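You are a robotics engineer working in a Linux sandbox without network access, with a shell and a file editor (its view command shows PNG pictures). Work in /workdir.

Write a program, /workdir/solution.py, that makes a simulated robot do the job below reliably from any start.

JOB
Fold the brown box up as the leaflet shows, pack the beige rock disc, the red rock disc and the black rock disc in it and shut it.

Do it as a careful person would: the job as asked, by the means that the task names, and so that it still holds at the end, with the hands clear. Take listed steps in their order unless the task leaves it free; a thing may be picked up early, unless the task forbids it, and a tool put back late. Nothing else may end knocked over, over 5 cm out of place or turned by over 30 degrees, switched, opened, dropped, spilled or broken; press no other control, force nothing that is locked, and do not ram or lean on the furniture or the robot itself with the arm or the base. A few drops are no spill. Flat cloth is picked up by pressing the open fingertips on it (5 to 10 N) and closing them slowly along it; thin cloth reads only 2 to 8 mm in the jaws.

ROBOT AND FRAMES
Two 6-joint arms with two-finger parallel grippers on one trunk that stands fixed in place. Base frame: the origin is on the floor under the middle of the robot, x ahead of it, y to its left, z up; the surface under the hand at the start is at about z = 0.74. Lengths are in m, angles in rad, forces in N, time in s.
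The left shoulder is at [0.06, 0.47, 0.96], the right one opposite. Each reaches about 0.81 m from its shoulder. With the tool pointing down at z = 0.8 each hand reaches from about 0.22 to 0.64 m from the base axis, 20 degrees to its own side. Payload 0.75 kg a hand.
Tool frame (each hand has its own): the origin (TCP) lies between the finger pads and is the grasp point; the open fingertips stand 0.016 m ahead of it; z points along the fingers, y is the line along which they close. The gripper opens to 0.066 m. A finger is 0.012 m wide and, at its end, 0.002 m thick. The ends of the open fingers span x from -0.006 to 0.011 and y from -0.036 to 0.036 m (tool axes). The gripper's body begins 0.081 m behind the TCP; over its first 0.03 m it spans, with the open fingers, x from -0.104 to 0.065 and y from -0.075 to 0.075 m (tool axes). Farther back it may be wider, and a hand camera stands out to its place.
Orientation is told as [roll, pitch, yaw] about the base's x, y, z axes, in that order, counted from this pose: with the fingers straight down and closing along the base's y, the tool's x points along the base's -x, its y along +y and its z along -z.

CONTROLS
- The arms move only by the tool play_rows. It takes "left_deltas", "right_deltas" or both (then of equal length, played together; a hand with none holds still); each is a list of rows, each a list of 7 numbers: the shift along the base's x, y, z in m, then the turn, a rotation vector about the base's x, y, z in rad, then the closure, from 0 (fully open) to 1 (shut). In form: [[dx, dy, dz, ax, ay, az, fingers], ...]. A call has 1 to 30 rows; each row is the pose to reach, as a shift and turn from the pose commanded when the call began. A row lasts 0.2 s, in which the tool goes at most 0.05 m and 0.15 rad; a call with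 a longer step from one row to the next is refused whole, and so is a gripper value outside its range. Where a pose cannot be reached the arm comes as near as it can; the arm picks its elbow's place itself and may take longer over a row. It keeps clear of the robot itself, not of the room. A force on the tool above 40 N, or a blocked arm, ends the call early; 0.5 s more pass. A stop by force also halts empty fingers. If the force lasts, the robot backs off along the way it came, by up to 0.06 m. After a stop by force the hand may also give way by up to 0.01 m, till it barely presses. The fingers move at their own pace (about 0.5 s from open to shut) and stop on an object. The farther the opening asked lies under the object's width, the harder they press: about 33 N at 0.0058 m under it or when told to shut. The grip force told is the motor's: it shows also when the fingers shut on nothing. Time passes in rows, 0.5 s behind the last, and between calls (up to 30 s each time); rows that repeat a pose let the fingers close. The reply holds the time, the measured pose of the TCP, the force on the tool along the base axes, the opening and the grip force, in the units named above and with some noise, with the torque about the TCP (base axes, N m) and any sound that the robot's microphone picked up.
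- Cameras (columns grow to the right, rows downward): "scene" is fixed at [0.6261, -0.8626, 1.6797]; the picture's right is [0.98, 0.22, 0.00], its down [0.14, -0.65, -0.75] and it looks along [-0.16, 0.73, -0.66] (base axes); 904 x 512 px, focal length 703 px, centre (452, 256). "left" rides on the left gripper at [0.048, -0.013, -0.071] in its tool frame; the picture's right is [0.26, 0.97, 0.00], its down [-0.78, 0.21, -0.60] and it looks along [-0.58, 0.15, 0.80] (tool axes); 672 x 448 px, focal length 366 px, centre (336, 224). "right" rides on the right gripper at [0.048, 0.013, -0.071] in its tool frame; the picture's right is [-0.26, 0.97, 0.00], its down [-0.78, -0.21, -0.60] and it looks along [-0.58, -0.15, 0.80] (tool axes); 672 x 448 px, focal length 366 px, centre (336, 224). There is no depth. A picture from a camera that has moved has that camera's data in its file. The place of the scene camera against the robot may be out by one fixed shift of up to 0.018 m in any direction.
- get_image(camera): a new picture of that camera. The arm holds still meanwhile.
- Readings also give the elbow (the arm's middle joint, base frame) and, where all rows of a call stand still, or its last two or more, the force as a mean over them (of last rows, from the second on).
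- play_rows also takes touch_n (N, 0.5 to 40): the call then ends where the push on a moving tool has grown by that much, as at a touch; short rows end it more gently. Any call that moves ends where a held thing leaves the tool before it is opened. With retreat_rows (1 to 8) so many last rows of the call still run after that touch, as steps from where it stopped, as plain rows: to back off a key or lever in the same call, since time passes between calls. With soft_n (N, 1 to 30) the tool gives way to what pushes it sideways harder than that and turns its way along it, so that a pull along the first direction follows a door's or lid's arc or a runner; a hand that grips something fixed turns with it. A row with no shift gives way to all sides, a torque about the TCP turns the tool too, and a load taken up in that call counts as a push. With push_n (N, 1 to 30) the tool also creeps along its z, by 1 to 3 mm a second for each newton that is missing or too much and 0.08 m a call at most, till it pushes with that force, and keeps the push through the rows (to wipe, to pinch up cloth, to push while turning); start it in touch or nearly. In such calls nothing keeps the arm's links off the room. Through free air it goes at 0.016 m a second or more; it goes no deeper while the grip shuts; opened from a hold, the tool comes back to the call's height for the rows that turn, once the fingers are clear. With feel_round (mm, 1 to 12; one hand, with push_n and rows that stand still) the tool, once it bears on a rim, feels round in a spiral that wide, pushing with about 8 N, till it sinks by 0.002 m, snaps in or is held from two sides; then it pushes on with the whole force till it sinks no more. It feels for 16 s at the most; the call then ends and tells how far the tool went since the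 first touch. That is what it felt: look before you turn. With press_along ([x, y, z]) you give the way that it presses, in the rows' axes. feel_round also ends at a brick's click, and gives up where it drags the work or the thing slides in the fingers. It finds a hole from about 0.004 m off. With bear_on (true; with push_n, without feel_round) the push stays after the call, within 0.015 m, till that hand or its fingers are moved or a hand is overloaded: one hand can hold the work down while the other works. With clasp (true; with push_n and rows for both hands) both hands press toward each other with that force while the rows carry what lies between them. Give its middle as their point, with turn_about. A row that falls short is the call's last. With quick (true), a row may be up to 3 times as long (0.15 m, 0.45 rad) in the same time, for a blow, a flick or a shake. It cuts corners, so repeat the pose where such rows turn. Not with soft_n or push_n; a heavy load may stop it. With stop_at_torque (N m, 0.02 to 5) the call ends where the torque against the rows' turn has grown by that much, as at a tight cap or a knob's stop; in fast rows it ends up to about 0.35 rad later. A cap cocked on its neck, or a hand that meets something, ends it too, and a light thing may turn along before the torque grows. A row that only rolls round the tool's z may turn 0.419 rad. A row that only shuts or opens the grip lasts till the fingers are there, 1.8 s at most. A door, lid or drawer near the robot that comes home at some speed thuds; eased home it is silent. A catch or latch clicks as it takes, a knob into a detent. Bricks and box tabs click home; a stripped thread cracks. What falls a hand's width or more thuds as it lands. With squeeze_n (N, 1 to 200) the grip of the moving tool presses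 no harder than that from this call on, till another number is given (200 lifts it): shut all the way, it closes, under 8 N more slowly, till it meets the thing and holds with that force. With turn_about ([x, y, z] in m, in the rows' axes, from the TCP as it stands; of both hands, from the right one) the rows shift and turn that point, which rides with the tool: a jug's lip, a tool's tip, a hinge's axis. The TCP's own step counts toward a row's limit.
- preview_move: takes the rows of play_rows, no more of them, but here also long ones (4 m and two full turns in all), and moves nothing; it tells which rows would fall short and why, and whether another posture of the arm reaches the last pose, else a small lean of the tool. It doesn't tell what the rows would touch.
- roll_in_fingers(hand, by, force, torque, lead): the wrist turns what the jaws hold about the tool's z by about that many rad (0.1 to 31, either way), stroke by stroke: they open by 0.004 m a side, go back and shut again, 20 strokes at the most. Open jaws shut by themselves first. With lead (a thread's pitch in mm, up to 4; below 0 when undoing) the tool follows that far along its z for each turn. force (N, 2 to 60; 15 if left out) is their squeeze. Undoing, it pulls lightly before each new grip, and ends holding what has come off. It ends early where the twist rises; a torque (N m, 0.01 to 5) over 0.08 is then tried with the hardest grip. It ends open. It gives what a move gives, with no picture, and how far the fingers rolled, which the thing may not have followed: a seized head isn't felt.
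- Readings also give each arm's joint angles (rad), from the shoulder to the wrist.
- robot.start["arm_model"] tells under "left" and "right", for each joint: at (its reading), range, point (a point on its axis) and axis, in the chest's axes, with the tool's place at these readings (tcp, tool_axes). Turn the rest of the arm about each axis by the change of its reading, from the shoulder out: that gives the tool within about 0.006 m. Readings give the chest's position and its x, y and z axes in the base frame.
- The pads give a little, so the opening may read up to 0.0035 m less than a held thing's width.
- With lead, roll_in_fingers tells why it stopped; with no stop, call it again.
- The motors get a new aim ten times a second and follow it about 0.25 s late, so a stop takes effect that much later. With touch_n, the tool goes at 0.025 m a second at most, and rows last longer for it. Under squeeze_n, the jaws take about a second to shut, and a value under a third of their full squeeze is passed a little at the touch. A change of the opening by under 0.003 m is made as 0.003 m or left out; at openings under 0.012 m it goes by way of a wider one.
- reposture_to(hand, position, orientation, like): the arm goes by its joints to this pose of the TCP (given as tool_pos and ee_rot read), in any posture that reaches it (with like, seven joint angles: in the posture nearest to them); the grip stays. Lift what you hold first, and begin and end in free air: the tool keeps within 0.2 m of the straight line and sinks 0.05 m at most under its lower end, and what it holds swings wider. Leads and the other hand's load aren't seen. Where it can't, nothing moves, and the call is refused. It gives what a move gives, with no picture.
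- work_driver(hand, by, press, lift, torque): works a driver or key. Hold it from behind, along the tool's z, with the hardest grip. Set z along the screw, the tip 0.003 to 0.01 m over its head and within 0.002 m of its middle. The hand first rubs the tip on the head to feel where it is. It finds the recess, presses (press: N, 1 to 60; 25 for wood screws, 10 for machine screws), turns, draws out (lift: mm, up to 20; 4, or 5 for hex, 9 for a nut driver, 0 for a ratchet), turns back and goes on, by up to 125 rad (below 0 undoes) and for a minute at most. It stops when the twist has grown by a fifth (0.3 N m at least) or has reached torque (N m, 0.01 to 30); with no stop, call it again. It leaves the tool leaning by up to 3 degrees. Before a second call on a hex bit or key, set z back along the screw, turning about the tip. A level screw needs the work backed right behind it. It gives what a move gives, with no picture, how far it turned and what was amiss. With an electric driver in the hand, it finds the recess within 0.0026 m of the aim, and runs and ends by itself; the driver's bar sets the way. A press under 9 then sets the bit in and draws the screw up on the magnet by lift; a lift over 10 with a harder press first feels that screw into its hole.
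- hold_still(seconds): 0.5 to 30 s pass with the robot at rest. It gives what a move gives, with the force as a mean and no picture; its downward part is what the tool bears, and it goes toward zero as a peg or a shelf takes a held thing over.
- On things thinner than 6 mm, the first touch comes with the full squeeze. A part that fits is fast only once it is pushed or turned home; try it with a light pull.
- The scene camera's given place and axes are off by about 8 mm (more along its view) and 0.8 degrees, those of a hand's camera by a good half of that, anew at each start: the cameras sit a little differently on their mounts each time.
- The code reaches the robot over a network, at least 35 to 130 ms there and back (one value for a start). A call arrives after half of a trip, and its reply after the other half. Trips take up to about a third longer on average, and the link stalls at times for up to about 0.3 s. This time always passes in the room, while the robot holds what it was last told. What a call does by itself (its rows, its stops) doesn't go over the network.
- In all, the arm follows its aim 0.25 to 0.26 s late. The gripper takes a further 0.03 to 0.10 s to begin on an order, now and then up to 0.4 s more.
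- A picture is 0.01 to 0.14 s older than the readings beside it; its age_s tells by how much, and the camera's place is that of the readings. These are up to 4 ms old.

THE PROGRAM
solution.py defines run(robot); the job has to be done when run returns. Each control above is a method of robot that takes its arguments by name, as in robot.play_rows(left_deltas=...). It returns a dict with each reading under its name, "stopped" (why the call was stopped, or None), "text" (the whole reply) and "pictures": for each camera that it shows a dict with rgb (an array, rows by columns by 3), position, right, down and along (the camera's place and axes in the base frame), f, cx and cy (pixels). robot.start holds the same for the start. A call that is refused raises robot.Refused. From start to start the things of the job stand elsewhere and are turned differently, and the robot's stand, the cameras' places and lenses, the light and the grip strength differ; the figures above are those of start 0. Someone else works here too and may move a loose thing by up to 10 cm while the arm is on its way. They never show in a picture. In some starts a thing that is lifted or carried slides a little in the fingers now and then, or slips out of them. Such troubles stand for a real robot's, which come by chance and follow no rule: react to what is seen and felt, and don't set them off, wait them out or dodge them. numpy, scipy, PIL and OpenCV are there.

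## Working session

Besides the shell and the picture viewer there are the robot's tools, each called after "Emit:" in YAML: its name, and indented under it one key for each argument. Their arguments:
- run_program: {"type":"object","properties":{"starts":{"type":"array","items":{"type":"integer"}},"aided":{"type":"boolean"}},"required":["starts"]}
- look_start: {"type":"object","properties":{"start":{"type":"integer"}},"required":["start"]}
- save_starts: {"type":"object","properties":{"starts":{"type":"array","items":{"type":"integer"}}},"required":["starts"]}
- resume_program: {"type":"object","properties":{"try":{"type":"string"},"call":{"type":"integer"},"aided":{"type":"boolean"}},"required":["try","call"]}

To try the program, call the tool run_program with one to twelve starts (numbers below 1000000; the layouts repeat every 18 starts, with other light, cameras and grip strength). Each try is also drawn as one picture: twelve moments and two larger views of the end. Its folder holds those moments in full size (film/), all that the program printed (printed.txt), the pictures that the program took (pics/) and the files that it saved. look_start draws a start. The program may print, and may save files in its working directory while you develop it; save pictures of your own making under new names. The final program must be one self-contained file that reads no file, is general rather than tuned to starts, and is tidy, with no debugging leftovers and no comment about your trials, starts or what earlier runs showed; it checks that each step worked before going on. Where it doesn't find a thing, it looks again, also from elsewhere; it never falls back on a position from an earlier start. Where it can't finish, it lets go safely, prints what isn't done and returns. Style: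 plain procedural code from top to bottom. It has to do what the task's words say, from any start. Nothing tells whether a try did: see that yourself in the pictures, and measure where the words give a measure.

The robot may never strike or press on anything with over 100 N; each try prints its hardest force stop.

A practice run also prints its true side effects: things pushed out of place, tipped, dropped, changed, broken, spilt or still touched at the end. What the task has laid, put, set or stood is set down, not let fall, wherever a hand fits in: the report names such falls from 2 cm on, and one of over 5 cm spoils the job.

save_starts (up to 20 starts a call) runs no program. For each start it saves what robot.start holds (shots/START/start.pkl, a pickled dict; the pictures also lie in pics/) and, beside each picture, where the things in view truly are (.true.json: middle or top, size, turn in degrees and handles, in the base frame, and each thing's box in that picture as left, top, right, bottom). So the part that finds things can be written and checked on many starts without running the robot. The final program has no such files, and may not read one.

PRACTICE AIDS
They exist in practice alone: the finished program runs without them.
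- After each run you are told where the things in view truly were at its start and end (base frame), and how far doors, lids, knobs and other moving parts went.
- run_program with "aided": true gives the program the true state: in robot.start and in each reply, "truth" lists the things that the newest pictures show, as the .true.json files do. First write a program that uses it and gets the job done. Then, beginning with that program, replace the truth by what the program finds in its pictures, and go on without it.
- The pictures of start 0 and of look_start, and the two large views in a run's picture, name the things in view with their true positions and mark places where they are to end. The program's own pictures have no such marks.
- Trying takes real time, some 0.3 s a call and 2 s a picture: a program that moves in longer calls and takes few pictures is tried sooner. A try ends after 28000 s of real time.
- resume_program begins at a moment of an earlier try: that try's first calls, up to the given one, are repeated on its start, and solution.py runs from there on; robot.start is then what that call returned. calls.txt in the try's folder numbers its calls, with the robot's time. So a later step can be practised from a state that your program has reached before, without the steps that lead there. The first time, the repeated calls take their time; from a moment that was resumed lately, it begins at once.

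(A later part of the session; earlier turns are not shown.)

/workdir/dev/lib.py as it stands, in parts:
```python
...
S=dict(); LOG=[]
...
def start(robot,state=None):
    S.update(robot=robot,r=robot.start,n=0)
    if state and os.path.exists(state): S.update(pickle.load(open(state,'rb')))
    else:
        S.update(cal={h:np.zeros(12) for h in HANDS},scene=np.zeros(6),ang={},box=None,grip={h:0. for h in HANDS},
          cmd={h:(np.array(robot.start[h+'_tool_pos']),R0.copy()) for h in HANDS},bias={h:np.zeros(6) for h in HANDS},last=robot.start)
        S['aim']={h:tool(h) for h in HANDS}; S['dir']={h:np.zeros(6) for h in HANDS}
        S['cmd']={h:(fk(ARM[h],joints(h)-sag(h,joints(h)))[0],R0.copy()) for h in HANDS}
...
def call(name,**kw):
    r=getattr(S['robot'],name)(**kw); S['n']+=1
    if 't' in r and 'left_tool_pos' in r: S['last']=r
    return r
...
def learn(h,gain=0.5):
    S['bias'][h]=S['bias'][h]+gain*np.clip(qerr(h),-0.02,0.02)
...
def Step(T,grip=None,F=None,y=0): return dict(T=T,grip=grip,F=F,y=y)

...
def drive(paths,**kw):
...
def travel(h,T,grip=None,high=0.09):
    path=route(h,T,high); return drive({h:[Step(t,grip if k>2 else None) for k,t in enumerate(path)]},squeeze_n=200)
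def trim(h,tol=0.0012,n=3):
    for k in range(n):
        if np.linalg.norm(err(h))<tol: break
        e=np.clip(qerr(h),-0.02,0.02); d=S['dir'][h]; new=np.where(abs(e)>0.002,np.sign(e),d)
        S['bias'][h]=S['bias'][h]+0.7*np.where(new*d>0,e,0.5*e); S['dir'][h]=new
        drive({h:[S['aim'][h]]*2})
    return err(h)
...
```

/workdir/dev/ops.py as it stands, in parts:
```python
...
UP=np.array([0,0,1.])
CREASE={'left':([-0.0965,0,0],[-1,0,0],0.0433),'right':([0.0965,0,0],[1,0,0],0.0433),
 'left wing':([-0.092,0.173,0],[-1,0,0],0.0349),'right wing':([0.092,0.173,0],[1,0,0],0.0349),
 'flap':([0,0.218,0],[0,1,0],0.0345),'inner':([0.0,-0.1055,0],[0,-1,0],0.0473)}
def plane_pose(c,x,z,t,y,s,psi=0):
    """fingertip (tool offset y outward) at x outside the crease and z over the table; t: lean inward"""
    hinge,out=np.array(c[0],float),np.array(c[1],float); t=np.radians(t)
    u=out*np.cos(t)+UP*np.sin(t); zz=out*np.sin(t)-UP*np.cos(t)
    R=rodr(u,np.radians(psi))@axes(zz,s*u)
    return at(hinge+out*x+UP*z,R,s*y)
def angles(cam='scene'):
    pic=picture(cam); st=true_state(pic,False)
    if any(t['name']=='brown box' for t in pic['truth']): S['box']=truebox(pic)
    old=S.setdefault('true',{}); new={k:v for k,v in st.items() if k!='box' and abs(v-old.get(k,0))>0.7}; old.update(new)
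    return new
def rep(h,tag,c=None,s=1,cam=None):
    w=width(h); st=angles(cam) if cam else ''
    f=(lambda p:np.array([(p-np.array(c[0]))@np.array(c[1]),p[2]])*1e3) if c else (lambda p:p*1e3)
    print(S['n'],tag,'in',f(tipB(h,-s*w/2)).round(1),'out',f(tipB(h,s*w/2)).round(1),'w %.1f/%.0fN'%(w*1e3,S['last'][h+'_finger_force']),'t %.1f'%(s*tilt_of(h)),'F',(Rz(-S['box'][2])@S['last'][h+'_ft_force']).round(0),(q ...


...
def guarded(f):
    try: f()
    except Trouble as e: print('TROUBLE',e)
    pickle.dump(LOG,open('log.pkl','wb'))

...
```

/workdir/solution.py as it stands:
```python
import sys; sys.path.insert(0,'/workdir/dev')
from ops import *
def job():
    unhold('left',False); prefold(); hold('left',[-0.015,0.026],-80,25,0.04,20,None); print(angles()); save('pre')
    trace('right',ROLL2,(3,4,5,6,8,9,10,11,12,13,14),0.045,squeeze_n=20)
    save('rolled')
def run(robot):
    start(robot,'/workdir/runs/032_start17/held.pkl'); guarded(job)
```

```bash
cd /workdir; cat dev/boxm.py dev/kin.py
```

```text
import cv2
from scipy import ndimage
from kin import *
HALF=0.0013
def mir(half): return half+[(-x,y) for x,y in half[::-1]]
def panels():
    P={}
    P['base']=(None,None,None,mir([(96.5,-61.5),(96.5,61.5)]))
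    P['front']=('base',(0,-61.5),(-1,0),mir([(97.8,-104.7),(97.8,-64),(96.5,-61.5)]))
    P['top']=('front',(0,-104.7),(-1,0),mir([(94.5,-111.4),(94.5,-104.7)]))
    P['inner']=('top',(0,-111.4),(-1,0),mir([(36.5,-153),(37.5,-155.6),(69,-155.6),(70,-152.9),(92.3,-152.9),(94.5,-111.4)]))
    P['back']=('base',(0,61.5),(1,0),mir([(96.5,61.5),(96.5,104.7)]))
    P['lid']=('back',(0,104.7),(1,0),mir([(92.6,104.7),(92.6,218.1)]))
    P['flap']=('lid',(0,218),(1,0),mir([(86.8,218.1),(75.6,252.5)]))
    for n,s in (('right',1),('left',-1)):
        f=lambda pts:[(s*x,y) for x,y in pts][::s]
        P[n]=('base',(s*96.5,0),(0,-s),f([(96.5,-58.3),(139.8,-58.3),(139.8,58.3),(96.5,58.3)]))
        P[n+' front ear']=(n,(0,-58.3),(-1,0),f([(99.6,-114),(128,-114),(138,-94.5),(138,-58.3),(99.6,-58.3)]))
        P[n+' back ear']=(n,(0,58.3),(1,0),f([(99.4,58.3),(138,58.3),(138,89),(127.7,108.7),(99.4,108.7)]))
        P[n+' wing']=('lid',(s*92,0),(0,-s),f([(92.6,110.9),(99,112.2),(106,117),(113,124.5),(120,135),(126.9,148.8),(126.9,197.7),(92.6,211.4)]))
    return {k:(v[0],None if v[1] is None else np.r_[v[1],0]/1000,None if v[1] is None else np.r_[v[2],0.],np.array(v[3],float)/1000) for k,v in P.items()}
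PAN=panels()
SLOTS=[np.array([(s*x,y) for x,y in [(35,-57.2),(35,-52.8),(71.5,-52.8),(71.5,-57.2)]][::s])/1000 for s in (1,-1)]
def frames(pose,ang):
    R=rodr([0,0,1],pose[2]); F={'base':(R,np.array([pose[0],pose[1],0.74+HALF]))}
    for k,(par,pt,ax,_) in PAN.items():
        if par:
            Q=rodr(ax,ang.get(k,0)); R,t=F[par]; F[k]=(R@Q,t+R@(pt-Q@pt))
    return F
def samples(step=0.004):
    S={}
    for k,v in PAN.items():
        out=[]
        for poly in [v[3]]+(SLOTS if k=='base' else []):
            for i,(a,b) in enumerate(zip(poly,np.roll(poly,-1,0))):
                L=np.linalg.norm(b-a); n=int(L/step)
                if L<0.006: continue
                d=(b-a)/L
                for u in (np.arange(n)+.5)/n: out.append(np.r_[a+(b-a)*u,0,d[1],-d[0],0,d,0,i if poly is v[3] else 100+i,u])
        S[k]=np.array(out)
    return S
SAM=samples()
def camof(pic): return np.array(pic['position'],float),Rot.from_matrix(np.array([pic['right'],pic['down'],pic['along']]).T).as_matrix()
def proj(pic,cam,P):
    Q=(P-cam[0])@cam[1]; z=np.maximum(Q[...,2:],0.01)
    return Q[...,:2]/z*pic['f']+[pic['cx']-.5,pic['cy']-.5]
def lift(poly,z): return np.c_[poly,np.full(len(poly),z)]
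def mask(pic,cam,F):
    M=np.zeros(pic['rgb'].shape[:2],np.uint8)
    pix=lambda k,p,z:np.round(np.clip(proj(pic,cam,lift(p,z)@F[k][0].T+F[k][1]),-4000,4000)*8).astype(np.int32)
    for k,v in PAN.items():
        a,b=pix(k,v[3],HALF),pix(k,v[3],-HALF)
        for p in (a,b): cv2.fillPoly(M,[p],1,shift=3)
        if k=='base':
            for s in SLOTS: cv2.fillPoly(M,[pix(k,s,0)],0,shift=3)
    return M
def feat(pic):
    if 'hue' not in pic:
        I=cv2.GaussianBlur(pic['rgb'].astype('f4'),(0,0),0.7)
        pic['hue']=np.log((I[...,0]+6)/(I[...,1]+6)); pic['val']=I.mean(2)
    return pic['hue'],pic['val']
def samp(I,uv): return cv2.remap(I,uv[...,0].astype('f4'),uv[...,1].astype('f4'),cv2.INTER_LINEAR,borderMode=cv2.BORDER_REPLICATE)
def outline(pic,cam,F):
    M=mask(pic,cam,F).astype('f4'); out=[]
    for ki,(k,S) in enumerate(SAM.items()):
        R,t=F[k]; c=(cam[0]-t)@R; v=c-S[:,:3]
        P=S[:,:3].copy(); P[:,2]=HALF*np.sign(v[:,2])*np.where((v*S[:,3:6]).sum(1)>0,-1,1)
        W=P@R.T+t; uv=proj(pic,cam,W)
        d=proj(pic,cam,W+1e-3*S[:,6:9]@R.T)-uv; n=np.c_[d[:,1],-d[:,0]]*-np.sign(c[2]); n/=np.linalg.norm(n,axis=1)[:,None]+1e-9
        out.append(np.c_[np.full(len(P),ki),P,uv,n,((W-cam[0])@cam[1][:,2]),S[:,9:]])
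    O=np.vstack(out); H,W=M.shape; uv,n=O[:,4:6],O[:,6:8]
    m=samp(M,uv[:,None]+n[:,None]*np.array([-2,2.2,3.5])[:,None])
    return O[(uv[:,0]>4)&(uv[:,0]<W-5)&(uv[:,1]>4)&(uv[:,1]<H-5)&(O[:,8]>0.03)&(m[:,0]>.5)&(m[:,1]<.5)&(m[:,2]<.5)]
def measure(pic,O,rng):
    hue,val=feat(pic); s=np.arange(-rng-3,rng+3.1,0.5)
    uv=O[:,None,4:6]+O[:,None,6:8]*s[:,None]
    h=samp(hue,uv); v=samp(val,uv)
    g=h[:,:-6]-h[:,6:]; g[:,:3]=0; g[:,-3:]=0
    lo=np.minimum(v[:,:-6],v[:,6:]); g=g*(lo>45)*(h[:,6:]<pic.get('green',0.0))
    i=np.argmax(g*(1-0.3*np.abs(s[3:-3])/(rng+3)),1); r=np.arange(len(O))
    idx=np.clip(i[:,None]+np.arange(-2,9),0,len(s)-1); w=h[r[:,None],idx]
    hi,lw=w[:,0],w[:,-1]; fr=np.clip((w-lw[:,None])/np.maximum(hi-lw,1e-3)[:,None],0,1)
    off=s[idx[:,0]]+0.5*(fr.sum(1)-0.5)
    return off,(g[r,i]>0.15)&(hi-lw>0.15)
NAMES=list(PAN)
def world(O,F):
    Rs=np.array([F[k][0] for k in NAMES]); ts=np.array([F[k][1] for k in NAMES]); i=O[:,0].astype(int)
    return np.einsum('nij,nj->ni',Rs[i],O[:,1:4])+ts[i]
def coarse(pic,cam,F,R=45):
    hue,val=feat(pic); O=outline(pic,cam,F); card=np.where(val>45,np.tanh(hue*8),0).astype('f4')
    g=np.radians(np.arange(-9,9.1,0.75)); W=np.array([(a,b,c) for a in g for b in g for c in np.radians(np.arange(-9,9.1,3))])
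    Rs=Rot.from_rotvec(W).as_matrix(); O=O[::2]; c0=[pic['cx']-.5,pic['cy']-.5]; sc=0
    for s in (-1,1):
        ray=np.c_[(O[:,4:6]+6*s*O[:,6:8]-c0)/pic['f'],np.ones(len(O))]; Q=ray@Rs
        uv=Q[...,:2]/Q[...,2:]*pic['f']+c0
        sc=sc-s*cv2.remap(card,uv[...,0].astype('f4'),uv[...,1].astype('f4'),cv2.INTER_NEAREST).sum(1)
    return cam[0],cam[1]@Rs[np.argmax(sc)]
def pnp(pic,cam,F,rngs=(12,8,5,3,2,2)):
    for rng in rngs:
        O=outline(pic,cam,F); off,ok=measure(pic,O,rng); O,off=O[ok],off[ok]
        if len(O)<20: return cam,O,off,None
        W=world(O,F); tg=(O[:,4:6]*O[:,6:8]).sum(1)+off
        res=lambda c:(proj(pic,c,W)*O[:,6:8]).sum(1)-tg
        mv=lambda c,x:(c[0]+x[:3],expm(x[3:])@c[1])
        for it in range(4):
            r=res(cam); J=np.array([(res(mv(cam,e*1e-5))-r)/1e-5 for e in np.eye(6)]).T
            w=1/(1+(r/(0.3*rng))**2); H=J.T@(J*w[:,None])
            cam=mv(cam,-np.linalg.solve(H+np.diag([1e4]*3+[1e3]*3)*rng,J.T@(w*r)))
    return cam,O,res(cam),H
def draw(pic,cam,F,O=None,r=None,sc=1):
    im=cv2.resize(pic['rgb'],None,fx=sc,fy=sc,interpolation=cv2.INTER_CUBIC)
    for k,v in PAN.items():
        cv2.polylines(im,[np.round((np.clip(proj(pic,cam,lift(v[3],HALF)@F[k][0].T+F[k][1]),-3000,3000)+.5)*sc*8-4).astype(np.int32)],True,(0,0,255),1,cv2.LINE_AA,3)
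    if O is not None:
        for o,x in zip(O,r): cv2.circle(im,tuple(np.round((o[4:6]+.5)*sc).astype(int)),1,(255,0,0) if abs(x)>1 else (255,255,0),-1)
    return im
import numpy as np
from scipy.spatial.transform import Rotation as Rot
R0=np.diag([-1.,1,-1])
def rpy(a): return Rot.from_euler('xyz',a).as_matrix()@R0
def expm(w): return Rot.from_rotvec(w).as_matrix()
def logm(R): return Rot.from_matrix(R).as_rotvec()
def unit(v): v=np.asarray(v,float); return v/np.linalg.norm(v)
J6=[0,1,3,4,5,6]
def nominal(h):
    s=1 if h=='left' else -1; y=0.47*s
    return dict(at=np.array([0,0,np.pi/2,0,0,0]),pt=np.array([[.06,y,.912],[.06,y,.96],[.1196,y,1.26],[.3196,y,1.26],[.4195,y,1.26],[.5242,y,1.26]]),
      ax=np.array([[0,0,-s],[0,1,0],[0,1,0],[-s,0,0],[0,1,0],[-s,0,0]],float),tcp=np.array([.6193,y,1.26]),R=np.array([[0,0,1.],[0,1,0],[-1,0,0]]),
      rng=np.array([[-3.05,3.05],[-1.815,1.2217],[.035,3.106],[-3.05,3.05],[-1.8326,2.199],[-3.05,3.05]]))
ARM={h:nominal(h) for h in ('left','right')}
def rodr(a,t):
    K=np.array([[0,-a[2],a[1]],[a[2],0,-a[0]],[-a[1],a[0],0]])
    return np.eye(3)+np.sin(t)*K+(1-np.cos(t))*K@K
def fk(m,q):
    R=np.eye(3); t=np.zeros(3); P=[];A=[]
    for j in range(6):
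        p=R@m['pt'][j]+t; a=R@m['ax'][j]; P.append(p);A.append(a)
        Q=rodr(a,q[j]-m['at'][j]); R=Q@R; t=Q@(t-p)+p
    return R@m['tcp']+t,R@m['R'],np.array(P),np.array(A)
def jac(p,P,A): return np.vstack([np.cross(A,p-P).T,A.T])
def ik(m,p,R,q=None,it=60):
    q=(np.array([.9,.4,1.2,0,1.5,.9]) if q is None else q).copy()
    for _ in range(it):
        pp,RR,P,A=fk(m,q); e=np.r_[p-pp,0.2*logm(R@RR.T)]
        if np.linalg.norm(e)<1e-5: break
        J=jac(pp,P,A); J[3:]*=0.2
        d=J.T@np.linalg.solve(J@J.T+1e-4*np.eye(6),e); d*=min(1,0.4/np.abs(d).max())
        q=np.clip(q+d,m['rng'][:,0],m['rng'][:,1])
    return q,np.linalg.norm(e)
```

View /workdir/start0/pics/000_scene.png

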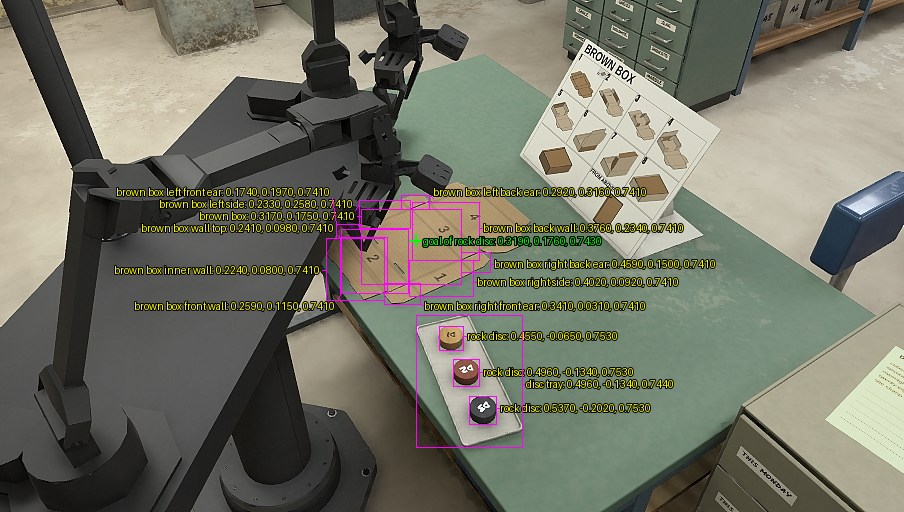

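```bash
cd /workdir; ls v | head -100; ls runs; cat last.sh; ls runs/043_start17 runs/043_start17/pics runs/043_start17/film; cat runs/043_start17/printed.txt; echo; cat runs/044_start17/printed.txt
```

```text
a.png
b.png
leaf.png
scenes0.png
scenes1.png
scenes2.png
top0.png
top1.png
002_start17
003_start17
004_start0
004_start17
004_start3
005_start17
006_start17
007_start17
008_start17
009_start17
010_start17
011_start17
012_start17
013_start17
014_start17
015_start17
016_start17
017_start17
018_start17
019_start17
020_start17
021_start17
022_start17
023_start17
024_start17
025_start17
026_start17
027_start17
028_start17
029_start17
030_start17
031_start17
032_start17
033_start17
034_start17
035_start17
036_start17
037_start17
038_start17
039_start17
040_start17
041_start17
042_start17
043_start17
044_start17
#!/bin/sh
cat $(ls -d /workdir/runs/* | tail -1)/printed.txt
runs/043_start17:
calls.txt
film
film.png
half.pkl
log.pkl
pics
printed.txt
rolled.pkl
solution.py

runs/043_start17/film:
00_571s.png
01_571s.png
02_594s.png
03_596s.png
04_599s.png
05_602s.png
06_606s.png
07_608s.png
08_610s.png
09_612s.png
10_614s.png
11_614s.png

runs/043_start17/pics:
376_scene.json
376_scene.png
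386_scene.json
386_scene.png
388_scene.json
388_scene.png
390_scene.json
390_scene.png
392_scene.json
392_scene.png
394_scene.json
394_scene.png
396_scene.json
396_scene.png
398_scene.json
398_scene.png
400_scene.json
400_scene.png
402_scene.json
402_scene.png
404_scene.json
404_scene.png
329 [-72  74  45   0] up [ 27.7 -76.   72.2] low [ 27.7 -76.   72.2] w 0.0/25N t 44.8 F [-0. -8.  2.] {'left side': 71.2, 'inner wall': 7.7, 'wall top': 37.0, 'right front ear': 77.1, 'front wall': 60.8, 'right side': 69.8}
331 brace s1 psi10 in [-35.3   3.5] out [7.1 9.4] w 42.8/0N t 7.9 F [-11.   3.  29.] [ -3.   9. -12.  16. -14.  -8.] {'left side': 87.0, 'inner wall': 6.2, 'wall top': 33.6, 'left front ear': 86.1}
SAVED half t 596.3 calls 331
333 [-38  73  42   0] up [ 29.9 -38.7  72.2] low [ 29.9 -38.7  72.2] w 0.0/26N t 42.0 F [-1. -9.  2.] {'wall top': 35.3, 'front wall': 90.7, 'right side': 68.1}
335 [-30  66  45  52] up [ 28.7 -27.1  72.8] low [ 28.5 -62.3  36.4] w 50.6/2N t 46.0 F [0. 1. 6.] {'inner wall': 10.1, 'wall top': 42.0, 'right front ear': 104.6, 'right side': 69.5}
337 [-25  54  36  49] up [ 29.  -21.1  61.9] low [ 28.7 -61.4  31.8] w 50.3/1N t 36.8 F [-2. -9.  7.] {'wall top': 57.9, 'inner wall': 12.5, 'right side': 74.5}
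339 [-24  44  26  45] up [ 28.8 -20.2  52.4] low [ 28.4 -61.3  31.5] w 46.1/2N t 26.9 F [ -2. -11.   7.] {'left side': 88.1, 'wall top': 70.4, 'right side': 81.6}
341 [-28  32  16  38] up [ 29.1 -23.3  42.8] low [ 28.9 -61.   31.2] w 39.5/5N t 17.2 F [ -1. -11.   8.] {'left side': 88.8, 'wall top': 83.6, 'right side': 91.8}
343 [-35  22  10  30] up [ 29.1 -23.1  43. ] low [ 29.4 -60.4  34.7] w 38.2/19N t 12.6 F [ -1. -11.  14.] {'inner wall': 13.7}
345 [-45.  17.   8.  20.] up [ 29.1 -23.5  42.2] low [ 29.3 -60.7  34.7] w 38.0/19N t 11.5 F [-0. -9. 15.] {}
347 [-54  15   8   8] up [ 29.8 -26.   43.3] low [ 29.9 -61.1  36.1] w 35.8/17N t 11.7 F [0. 7. 8.] {}
SAVED rolled t 613.7 calls 347

323 hold s-1 in [-12.3 -78.    4.5] out [-12.3 -78.    4.5] w 0.0/26N t 0.1 F [-3.  1. 31.] [ 2.  4. -3. -4. -4.  0.] 
329 [-101.   31.   45.    0.] up [  42.5 -106.1   28.3] low [  42.5 -106.1   28.3] w 0.0/26N t 44.4 F [ -0. -10.   4.] {'inner wall': 10.6}
331 [-135   18   45    0] up [  46.  -134.8   18.9] low [  46.  -134.8   18.9] w 0.0/25N t 44.9 F [-0.  4. -6.] {'wall top': 43.5, 'inner wall': 1.9}
337 hold s-1 in [ 4.2 30.5  3.6] out [-35.2  23.7   3.6] w 40.0/0N t -0.0 F [-4.  1. 35.] [ 1.  4. -2.  7. -2. -3.] 
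{'left back ear': 77.7, 'wall top': 42.2}
SAVED pre t 604.3 calls 338
340 [-105   31   45    0] up [  45.9 -109.7   26.5] low [  45.9 -109.7   26.5] w 0.0/26N t 44.2 F [ 1. -4. -5.] {'inner wall': 4.6, 'wall top': 66.1, 'front wall': 8.1}
342 [-94  42  45   0] up [ 44.6 -96.5  39.8] low [ 44.6 -96.5  39.8] w 0.0/26N t 44.6 F [ 1. -3. -2.] {'inner wall': 7.3, 'wall top': 87.5, 'front wall': 12.9}
344 [-77  49  45   0] up [ 44.6 -80.4  45.9] low [ 44.6 -80.4  45.9] w 0.0/26N t 44.8 F [-1. -8.  2.] {'inner wall': 8.0, 'wall top': 103.4, 'front wall': 16.4}
346 [-63  51  42   0] up [ 45.7 -66.3  49. ] low [ 45.7 -66.3  49. ] w 0.0/26N t 41.4 F [-0. -9.  4.] {'right front ear': 89.7, 'wall top': 109.1, 'front wall': 25.3, 'left front ear': 88.2}
348 [-54.  48.  40.  28.] up [ 44.8 -55.3  47.9] low [ 44.6 -77.7  29.2] w 29.2/0N t 39.9 F [-1. -7.  5.] {'right front ear': 86.8, 'inner wall': 7.3, 'front wall': 7.1, 'wall top': 129.7, 'left front ear': 86.8}
350 [-44  45  33  31] up [ 44.7 -47.8  44.2] low [ 44.5 -72.5  28.3] w 29.4/1N t 32.7 F [-1. -9.  3.] {'right front ear': 93.7, 'front wall': 11.7, 'wall top': 136.3, 'left front ear': 93.9}
352 [-34  40  24  34] up [ 44.1 -36.2  40.9] low [ 43.9 -66.1  27.8] w 32.6/1N t 23.7 F [-0. -9.  2.] {'right front ear': 95.2, 'front wall': 10.8, 'wall top': 140.5, 'left front ear': 95.4}
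354 [-32.  31.  15.  34.] up [ 44.6 -33.5  34.5] low [ 44.4 -65.   26.2] w 32.6/0N t 14.6 F [ -1. -10.   4.] {'wall top': 142.7, 'left front ear': 96.3}
356 [-37  22  10  28] up [ 45.1 -35.3  27.1] low [ 44.9 -64.4  21.8] w 29.6/0N t 10.4 F [-1. -9.  4.] {'front wall': 6.5, 'wall top': 149.3, 'left front ear': 97.2}
358 [-45.  17.   8.  20.] up [ 44.5 -42.8  22.8] low [ 44.4 -62.3  19.8] w 19.7/0N t 8.5 F [-2. -6.  4.] {'front wall': 5.4, 'wall top': 152.1, 'left front ear': 98.6}
360 [-54  15   8   8] up [ 44.7 -47.2  23.8] low [ 44.6 -57.7  22.2] w 10.6/3N t 8.9 F [ 2. 11.  1.] {'front wall': 1.7, 'wall top': 153.0, 'right side': 69.9, 'left side': 74.5, 'left front ear': 96.2}
SAVED rolled t 625.1 calls 360
```

View /workdir/v/leaf.png

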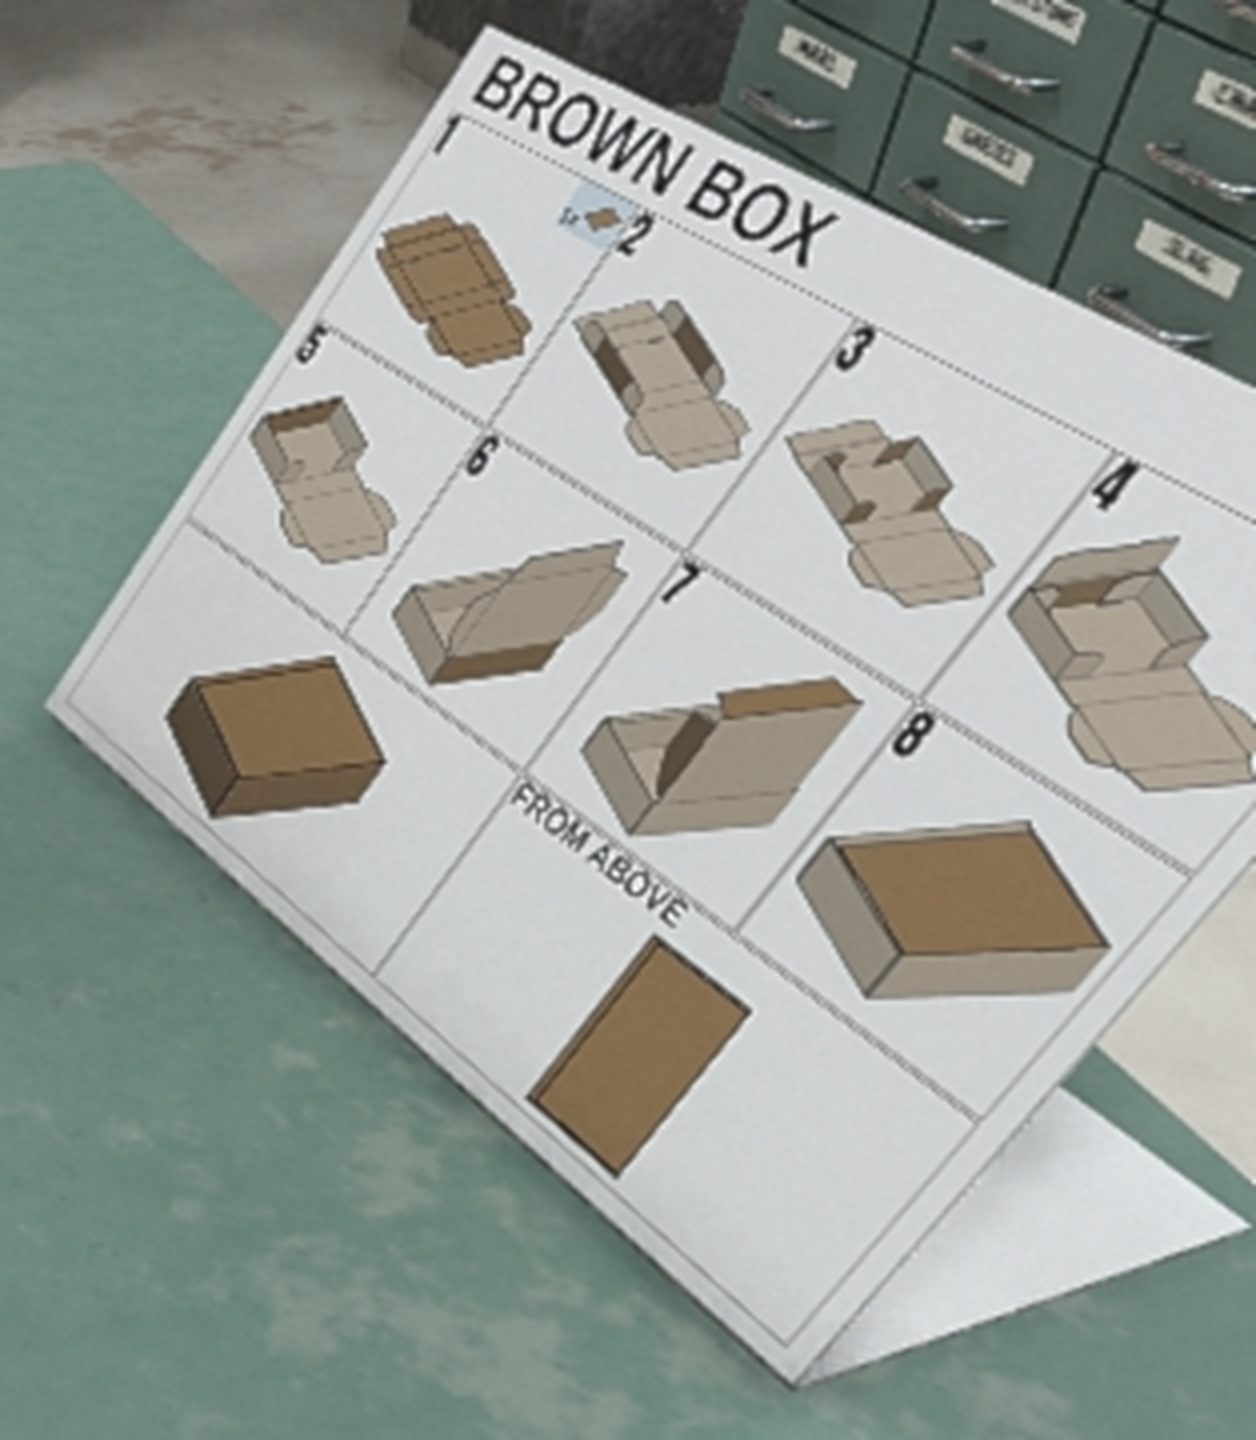

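View /workdir/runs/043_start17/film.png

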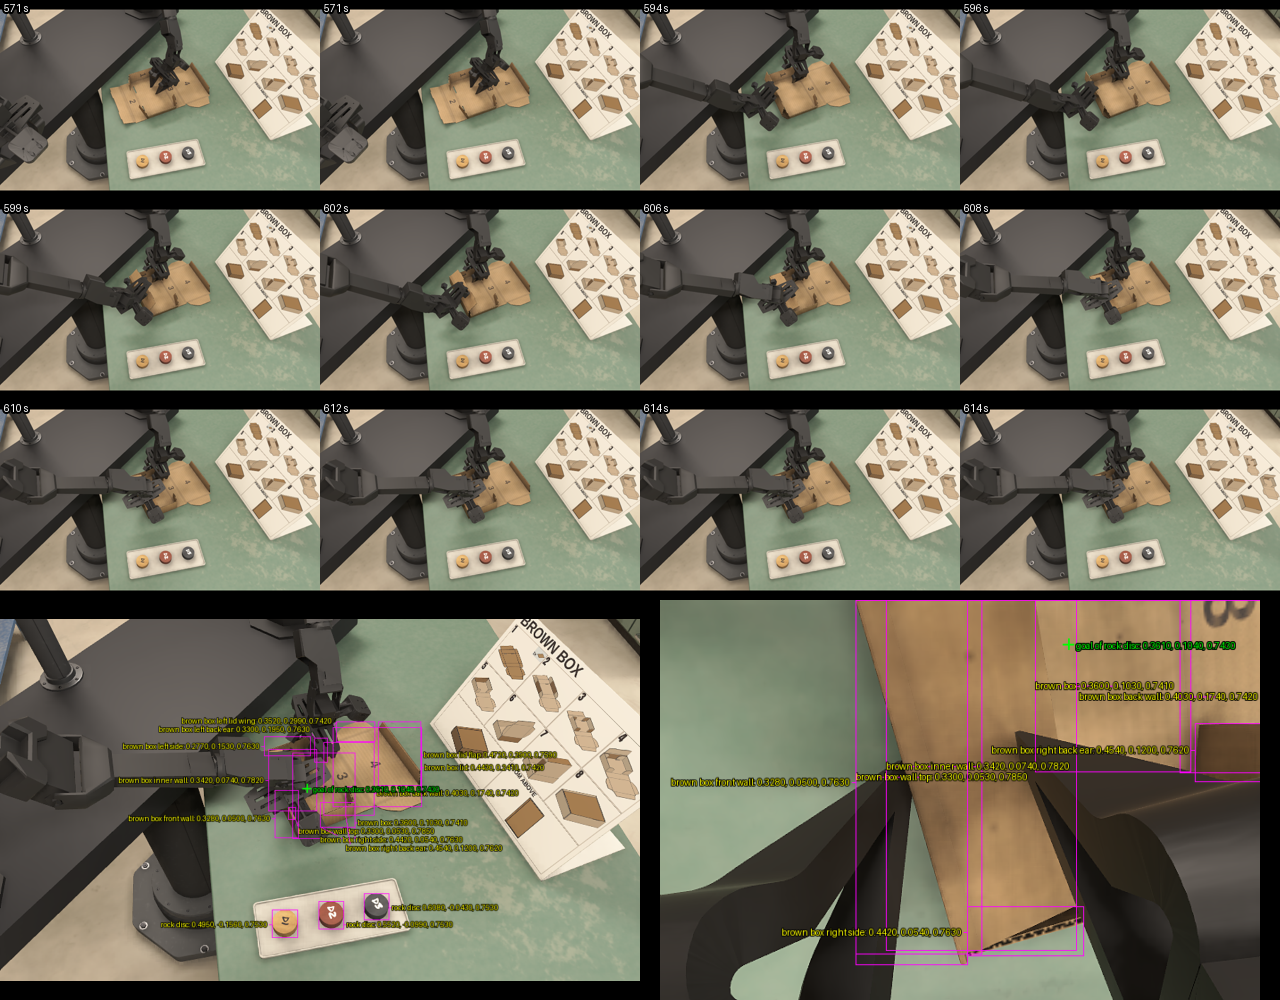

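```bash
cd /workdir; cat runs/035_start17/solution.py; cat runs/035_start17/printed.txt; ls runs/035_start17/*.pkl; cat runs/044_start17/pics/$(ls runs/044_start17/pics | grep json | tail -1) | head -c 1500; ls shots/17; python3 -c "
import json
d=json.load(open('shots/17/pics/'+[f for f in __import__('os').listdir('shots/17/pics') if 'scene' in f and 'true' in f][0]))
for t in d if isinstance(d,list) else d.get('things',d): print(t)
" | cut -c1-420
```

```text
import sys; sys.path.insert(0,'/workdir/dev')
from ops import *
def job():
    for h in HANDS: sync(h); S['bias'][h]*=0
    print(angles()); A=np.array([0.368,0.13,np.radians(-32)])
    for k in range(3):
        if np.linalg.norm((S['box']-A)*[1,1,0.15])>0.008: drag(A)
    travel('left',(PARK['left'],R0)); angles()
    hold('right',[0.015,-0.125],115,48); print(angles(),S['box']); save('held')
    for side in ('left','right'):
        th=fold('left',side,140,15,5); save(side+'1'); sweep('left',side,th)
    save('sides')
def run(robot):
    start(robot,'/workdir/runs/007_start17/cal.pkl'); guarded(job)
{}
36 drag in [-148.5  143.9    3.1] out [-171.5  205.8    3. ] w 66.0/0N t -0.1 F [6. 1. 6.] [-13.  -2.   7.  -3.  -3.  -5.] 
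dragged (90, 0) [-0.0346 -0.0084 -0.1995]
40 drag in [-114.1  140.5    3.1] out [-125.7  205.3    3. ] w 65.9/0N t -0.1 F [6. 0. 5.] [-13.  -2.   7.  -3.  -3.  13.] 
dragged (90, 0) [-0.0148 -0.0044 -0.0768]
45 drag in [-113.2  139.2    2.8] out [-117.6  205.1    3.1] w 66.0/0N t 0.3 F [ 3. -2.  9.] [-13.   1.   0.  11.  -8. -12.] 
dragged (90, 0) [-0.0144 -0.0046 -0.079 ]
54 hold s1 in [  38.5 -113.1    6.8] out [  -6.8 -134.3    6.9] w 50.0/0N t 0.1 F [-0. -2. 22.] [  2.  11.   3.  33.  11. -33.] 
{} [ 0.3536  0.1256 -0.6375]
SAVED held t 81.0 calls 55
left from 0 a 17.7+0.6 s -1 psi 0 N 23.0 end [54.5    36.7206  0.0555]
63 top in [-15.7   3.3] out [26.9 34.8] w 53.0/8N t 36.5 F [-11.   3.  27.] [ 1.  2. -7.  4.  9.  1.] {'left side': 55.0}
   rest {'left side': 25.0}
SAVED left1 t 103.6 calls 66
70 swept in [-80.1  13.5] out [-14.1  14.5] w 66.0/1N t 0.9 F [-17.   2.  22.] [ -2.  14. -12.  -1. -19.  14.] {'left side': 141.8, 'left front ear': -9.0, 'left back ear': -9.1}
   moved [ 7.4    -8.     -2.9719]
   rest {'left side': 75.9, 'left front ear': -0.9, 'left back ear': -1.0}
right from 0 a 17.7-5.0 s -1 psi 10 N 30.9 end [50.     36.7706  0.0518]
80 top in [-10.4   4.3] out [26.8 32.3] w 46.6/3N t 37.0 F [ 5. -2.  9.] [ -7. -16.  25. -10. -10.   2.] {'right side': 47.2}
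   rest {'right side': 20.4}
SAVED right1 t 139.7 calls 83
89 swept in [-89.   21.3] out [-24.7  23.4] w 64.3/2N t 1.9 F [4. 1. 4.] [ 3. 24.  0.  4.  9. -2.] {'right side': 136.3, 'right front ear': -1.9, 'right back ear': -2.0}
   moved [0. 0. 0.]
   rest {'right side': 72.7}
SAVED sides t 156.4 calls 91
runs/035_start17/held.pkl
runs/035_start17/left1.pkl
runs/035_start17/log.pkl
runs/035_start17/right1.pkl
runs/035_start17/sides.pkl
{"position": [0.7216, -0.3917, 1.5852], "right": [0.8372, 0.5469, 0.0], "down": [0.4491, -0.6874, -0.5708], "along": [-0.3122, 0.4778, -0.8211], "f": 703.4, "cx": 452.0, "cy": 256.0, "age_s": 0.04}pics
start.pkl
{'name': 'brown box', 'centre': [0.323, 0.096, 0.741], 'size': [0.193, 0.123, 0.003], 'yaw': -53.0, 'tilt': 0, 'foot_top_z': [0.74, 0.743], 'box': [367, 182, 456, 292]}
{'name': 'rock disc', 'centre': [0.495, -0.156, 0.753], 'size': [0.042, 0.042, 0.018], 'yaw': -60.0, 'tilt': 0, 'foot_top_z': [0.744, 0.762], 'box': [384, 411, 420, 450]}
{'name': 'brown box inside', 'top': [0.325, 0.097, 0.743], 'size': [0.166, 0.086], 'yaw': -53.0}
{'name': 'rock disc', 'centre': [0.552, -0.099, 0.753], 'size': [0.042, 0.042, 0.018], 'yaw': -45.0, 'tilt': 0, 'foot_top_z': [0.744, 0.762], 'box': [450, 399, 485, 438]}
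{'name': 'rock disc', 'centre': [0.608, -0.043, 0.753], 'size': [0.042, 0.042, 0.018], 'yaw': -30.0, 'tilt': 0, 'foot_top_z': [0.744, 0.762], 'box': [514, 388, 549, 425]}
{'name': 'brown box back wall', 'centre': [0.39, 0.147, 0.741], 'moves': 'turns', 'axis': [0.61, -0.8, 0.0], 'pivot': [0.372, 0.134, 0.741], 'now': -0.0, 'shut_open': [90.0, 0.0], 'box': [448, 181, 488, 288]}
{'name': 'brown box front wall', 'centre': [0.257, 0.046, 0.741], 'moves': 'turns', 'axis': [-0.61, 0.8, 0.0], 'pivot': [0.275, 0.059, 0.741], 'now': -0.0, 'shut_open': [90.0, 0.0], 'box': [335, 184, 368, 294]}
{'name': 'brown box right side', 'centre': [0.395, 0.002, 0.741], 'moves': 'turns', 'axis': [-0.8, -0.61, 0.0], 'pivot': [0.382, 0.019, 0.741], 'now': 0.0, 'shut_open': [90.0, 0.0], 'box': [368, 287, 456, 319]}
{'name': 'brown box wall top', 'centre': [0.237, 0.031, 0.741], 'moves': 'turns', 'axis': [-0.61, 0.8, 0.0], 'pivot': [0.24, 0.033, 0.741], 'now': -0.0, 'shut_open': [90.0, 0.0], 'box': [331, 188, 339, 292]}
{'name': 'brown box right front ear', 'centre': [0.327, -0.049, 0.741], 'handles': [[0.308, -0.059, 0.741]], 'moves': 'turns', 'axis': [-0.61, 0.8, 0.0], 'pivot': [0.349, -0.034, 0.741], 'now': -0.0, 'shut_open': [90.0, 0.0], 'box': [327, 293, 369, 319]}
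{'name': 'brown box right back ear', 'centre': [0.461, 0.053, 0.741], 'handles': [[0.473, 0.067, 0.741]], 'moves': 'turns', 'axis': [0.61, -0.8, 0.0], 'pivot': [0.442, 0.037, 0.741], 'now': 0.0, 'shut_open': [90.0, 0.0], 'box': [454, 287, 492, 313]}
{'name': 'brown box left side', 'centre': [0.252, 0.19, 0.741], 'moves': 'turns', 'axis': [0.8, 0.61, 0.0], 'pivot': [0.265, 0.173, 0.741], 'now': 0.0, 'shut_open': [90.0, 0.0], 'box': [369, 161, 446, 185]}
{'name': 'brown box inner wall', 'centre': [0.218, 0.016, 0.741], 'handles': [[0.208, 0.008, 0.741]], 'moves': 'turns', 'axis': [-0.61, 0.8, 0.0], 'pivot': [0.235, 0.029, 0.741], 'now': 0.0, 'shut_open': [90.0, 0.0], 'box': [299, 188, 335, 292]}
{'name': 'brown box lid', 'centre': [0.452, 0.194, 0.741], 'moves': 'turns', 'axis': [0.61, -0.8, 0.0], 'pivot': [0.407, 0.16, 0.741], 'now': -0.0, 'shut_open': [90.0, 0.0], 'box': [476, 180, 567, 284]}
{'name': 'brown box left back ear', 'centre': [0.318, 0.24, 0.741], 'handles': [[0.337, 0.244, 0.741]], 'moves': 'turns', 'axis': [0.61, -0.8, 0.0], 'pivot': [0.298, 0.226, 0.741], 'now': 0.0, 'shut_open': [90.0, 0.0], 'box': [444, 161, 478, 181]}
{'name': 'brown box left front ear', 'centre': [0.184, 0.138, 0.741], 'handles': [[0.173, 0.119, 0.741]], 'moves': 'turns', 'axis': [-0.61, 0.8, 0.0], 'pivot': [0.205, 0.155, 0.741], 'now': -0.0, 'shut_open': [90.0, 0.0], 'box': [333, 165, 370, 186]}
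```

```bash
cd /workdir; cat > solution.py <<'E'
import sys; sys.path.insert(0,'/workdir/dev')
from ops import *
def job():
    h='left'; c=CREASE['left']; s=-1; psi=0; L=c[2]
    def tip(th,r=0.034):
        a=np.radians(th); return r*np.cos(a)+HALF*np.sin(a),HALF+r*np.sin(a)-HALF*np.cos(a)
    P=lambda p:plane_pose(c,p[0],p[1],0,OPEN/2,s,psi)
    angles(); travel(h,P((0.022,0.04)),0); learn(h); trim(h)
    drive({h:[P(p) for p in [(0.022,0.03),(0.016,0.028)]+[tip(t,0.028+0.006*(t-76)/60) for t in np.linspace(76,136,14)]+[tip(136)]]}); rep(h,'136',c,s,'scene')
    call('hold_still',seconds=20)
    def back(th):
        drive({h:[P(p) for p in [tip(t) for t in np.linspace(th,110,6)]+[(tip(110)[0],0.06)]]}); print('rest',angles(),S['true']['left side'])
        travel(h,P((0.022,0.05)),0,0.05); r=S['true']['left side']
        drive({h:[P(p) for p in [(0.022,0.04),(0.022,0.03),(0.016,0.028)]+[tip(t,0.028+0.006*(t-76)/60) for t in np.linspace(76,136,14)]+[tip(136)]]}); rep(h,'136',c,s,'scene')
    back(136)
    for th,N in ((145,5),(152,10),(158,16),(163,22),(168,28)):
        drive({h:[Step(P(tip(th)),0,-UP*N,s*OPEN/2)]*4}); rep(h,'N%d'%N,c,s,'scene'); print(S['box'])
    drive({h:[P(p) for p in [tip(t) for t in np.linspace(160,110,8)]+[(tip(110)[0],0.06)]]}); print('rest',angles(),S['true']['left side'])
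def run(robot):
    start(robot,'/workdir/runs/035_start17/sides.pkl'); guarded(job)
E
```

```text
(no output)
```

Emit:
resume_program:
  try: "035_start17"
  call: 91
  aided: true

```text
start 17: the program ran to its end; ended at 205 s after 21 calls; force stops 1, the hardest at 40 N; side effects: disc box inner is still touched; disc box left side is still touched; picture: runs/045_start17/film.png
truly, at the start (base frame, m): brown box middle [0.323, 0.096, 0.741], turned -53.0 degrees; rock disc middle [0.495, -0.156, 0.753], turned -60.0 degrees; brown box inside top [0.325, 0.097, 0.743], turned -53.0 degrees; rock disc middle [0.552, -0.099, 0.753], turned -45.0 degrees; rock disc middle [0.608, -0.043, 0.753], turned -30.0 degrees; brown box back wall middle [0.39, 0.147, 0.741], turned to -0.0 degrees (shut 90.0, open 0.0); brown box front wall middle [0.257, 0.046, 0.741], turned to -0.0 degrees (shut 90.0, open 0.0); brown box right side middle [0.395, 0.002, 0.741], turned to 0.0 degrees (shut 90.0, open 0.0); brown box wall top middle [0.237, 0.031, 0.741], turned to -0.0 degrees (shut 90.0, open 0.0); brown box right front ear middle [0.327, -0.049, 0.741], turned to -0.0 degrees (shut 90.0, open 0.0); brown box right back ear middle [0.461, 0.053, 0.741], turned to 0.0 degrees (shut 90.0, open 0.0); brown box left side middle [0.252, 0.19, 0.741], turned to 0.0 degrees (shut 90.0, open 0.0); brown box inner wall middle [0.218, 0.016, 0.741], turned to 0.0 degrees (shut 90.0, open 0.0); brown box lid middle [0.452, 0.194, 0.741], turned to -0.0 degrees (shut 90.0, open 0.0); brown box left back ear middle [0.318, 0.24, 0.741], turned to 0.0 degrees (shut 90.0, open 0.0); brown box left front ear middle [0.184, 0.138, 0.741], turned to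 -0.0 degrees (shut 90.0, open 0.0)
truly, at the end (base frame, m): brown box middle [0.361, 0.118, 0.741], turned -40.0 degrees; rock disc middle [0.495, -0.156, 0.753], turned -60.0 degrees; brown box inside top [0.362, 0.119, 0.743], turned -40.0 degrees; rock disc middle [0.552, -0.099, 0.753], turned -45.0 degrees; rock disc middle [0.608, -0.043, 0.753], turned -30.0 degrees; brown box inner wall middle [0.277, 0.015, 0.741], turned to 0.2 degrees (shut 90.0, open 0.0); brown box wall top middle [0.292, 0.034, 0.742], turned to -0.2 degrees (shut 90.0, open 0.0); brown box left side middle [0.302, 0.166, 0.75], turned to 157.8 degrees (shut 90.0, open 0.0); brown box front wall middle [0.308, 0.053, 0.742], turned to 0.0 degrees (shut 90.0, open 0.0); brown box left front ear middle [0.25, 0.118, 0.772], turned to -62.2 degrees (shut 90.0, open 0.0); brown box left back ear middle [0.34, 0.225, 0.77], turned to -62.6 degrees (shut 90.0, open 0.0); brown box back wall middle [0.414, 0.182, 0.741], turned to 0.0 degrees (shut 90.0, open 0.0); brown box right front ear middle [0.386, -0.014, 0.762], turned to -1.3 degrees (shut 90.0, open 0.0); brown box right side middle [0.44, 0.052, 0.762], turned to 72.6 degrees (shut 90.0, open 0.0); brown box right back ear middle [0.493, 0.115, 0.762], turned to -1.3 degrees (shut 90.0, open 0.0); brown box lid middle [0.464, 0.242, 0.742], turned to 0.1 degrees (shut 90.0, open 0.0)
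truly, parts that move: brown box back wall turns from 90 (shut) to 0 (open) degrees: -0 at the start, -0.1 to -0 on the way, 0 at the end; brown box front wall turns from 90 (shut) to 0 (open) degrees: -0 at the start, -0.1 to -0 on the way, 0 at the end; brown box right side turns from 90 (shut) to 0 (open) degrees: 0 at the start, 0 to 136.3 on the way, 72.6 at the end; brown box wall top turns from 90 (shut) to 0 (open) degrees: -0 at the start, -0.2 to -0 on the way, -0.2 at the end; brown box right front ear turns from 90 (shut) to 0 (open) degrees: -0 at the start, -1.9 to -0 on the way, -1.3 at the end; brown box right back ear turns from 90 (shut) to 0 (open) degrees: 0 at the start, -2 to 0 on the way, -1.3 at the end; brown box left side turns from 90 (shut) to 0 (open) degrees: 0 at the start, 0 to 157.8 on the way, 157.8 at the end; brown box inner wall turns from 90 (shut) to 0 (open) degrees: 0 at the start, 0 to 0.3 on the way, 0.2 at the end
97 136 in [-84.4  24.2] out [-20.  25.] w 64.4/2N t 0.7 F [-9.  1.  3.] [-4.  0. -6.  1. -7. -7.] {'left side': 135.0}
rest {'left side': 78.7} 78.7
103 136 in [-85.4  25.4] out [-21.2  26.3] w 64.2/1N t 0.8 F [-6.  2.  2.] [ -1.   0.  -0.  -4. -14.  -2.] {'left side': 134.4}
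105 N5 in [-88.8  23. ] out [-24.2  23.8] w 64.6/3N t 0.7 F [-7.  1. 13.] [ -1.   5.  -4.  -4. -14.  -2.] {'left side': 140.7, 'left front ear': -7.3, 'left back ear': -7.4}
[ 0.3608  0.1176 -0.6893]
107 N10 in [-90.6  20.7] out [-25.7  20.9] w 64.9/3N t 0.3 F [-7.  2. 20.] [ -2.  12. -14.  -4.  -3.   0.] {'left side': 145.7, 'left front ear': -18.3, 'left back ear': -18.5}
[ 0.361   0.1176 -0.6917]
109 N16 in [-92.1  18.8] out [-27.2  19. ] w 64.9/4N t 0.2 F [-11.   1.  28.] [ -1.  17. -16.  -6.  -4.  -1.] {'left side': 149.9, 'left front ear': -29.3, 'left back ear': -29.5}
[ 0.361   0.1176 -0.6917]
111 N22 in [-93.6  16.5] out [-28.7  17. ] w 64.9/4N t 0.4 F [-11.   1.  34.] [ -1.  15. -11.  -6. -11.   0.] {'left side': 154.2, 'left front ear': -44.8, 'left back ear': -45.3}
[ 0.361   0.1176 -0.6917]
  >> stopped in row 3 (left hand): the force on the tool passed its limit at 40 N (the readings are from after the stop); the commanded pose is now the measured one []
TROUBLE stopped
```

```bash
cd /workdir; cat > solution.py <<'E'
import sys; sys.path.insert(0,'/workdir/dev')
from ops import *
def job():
    h='left'; c=CREASE['left']; s=-1; psi=0; L=c[2]
    def tip(th,r=0.034):
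        a=np.radians(th); return r*np.cos(a)+HALF*np.sin(a),HALF+r*np.sin(a)-HALF*np.cos(a)
    P=lambda p:plane_pose(c,p[0],p[1],0,OPEN/2,s,psi)
    angles()
    for dwell in (0,0,1,2,4):
        travel(h,P((0.022,0.05)),0,0.05)
        drive({h:[P(p) for p in [(0.022,0.04),(0.022,0.03),(0.016,0.028)]+[tip(t,0.028+0.006*(t-76)/60) for t in np.linspace(76,139,14)]+[tip(139)]]}); rep(h,'139',c,s,'scene')
        for k in range(dwell): call('hold_still',seconds=30)
        if dwell: print(angles())
        drive({h:[P(p) for p in [tip(t) for t in np.linspace(136,110,6)]+[(tip(110)[0],0.06)]]}); S['true']['left side']=0; print('dwell',dwell,'rest',angles())
    for k in range(2):
        call('hold_still',seconds=30); S['true']['left side']=0; print(angles())
def run(robot):
    start(robot,'/workdir/runs/035_start17/sides.pkl'); guarded(job)
E
```

```text
(no output)
```

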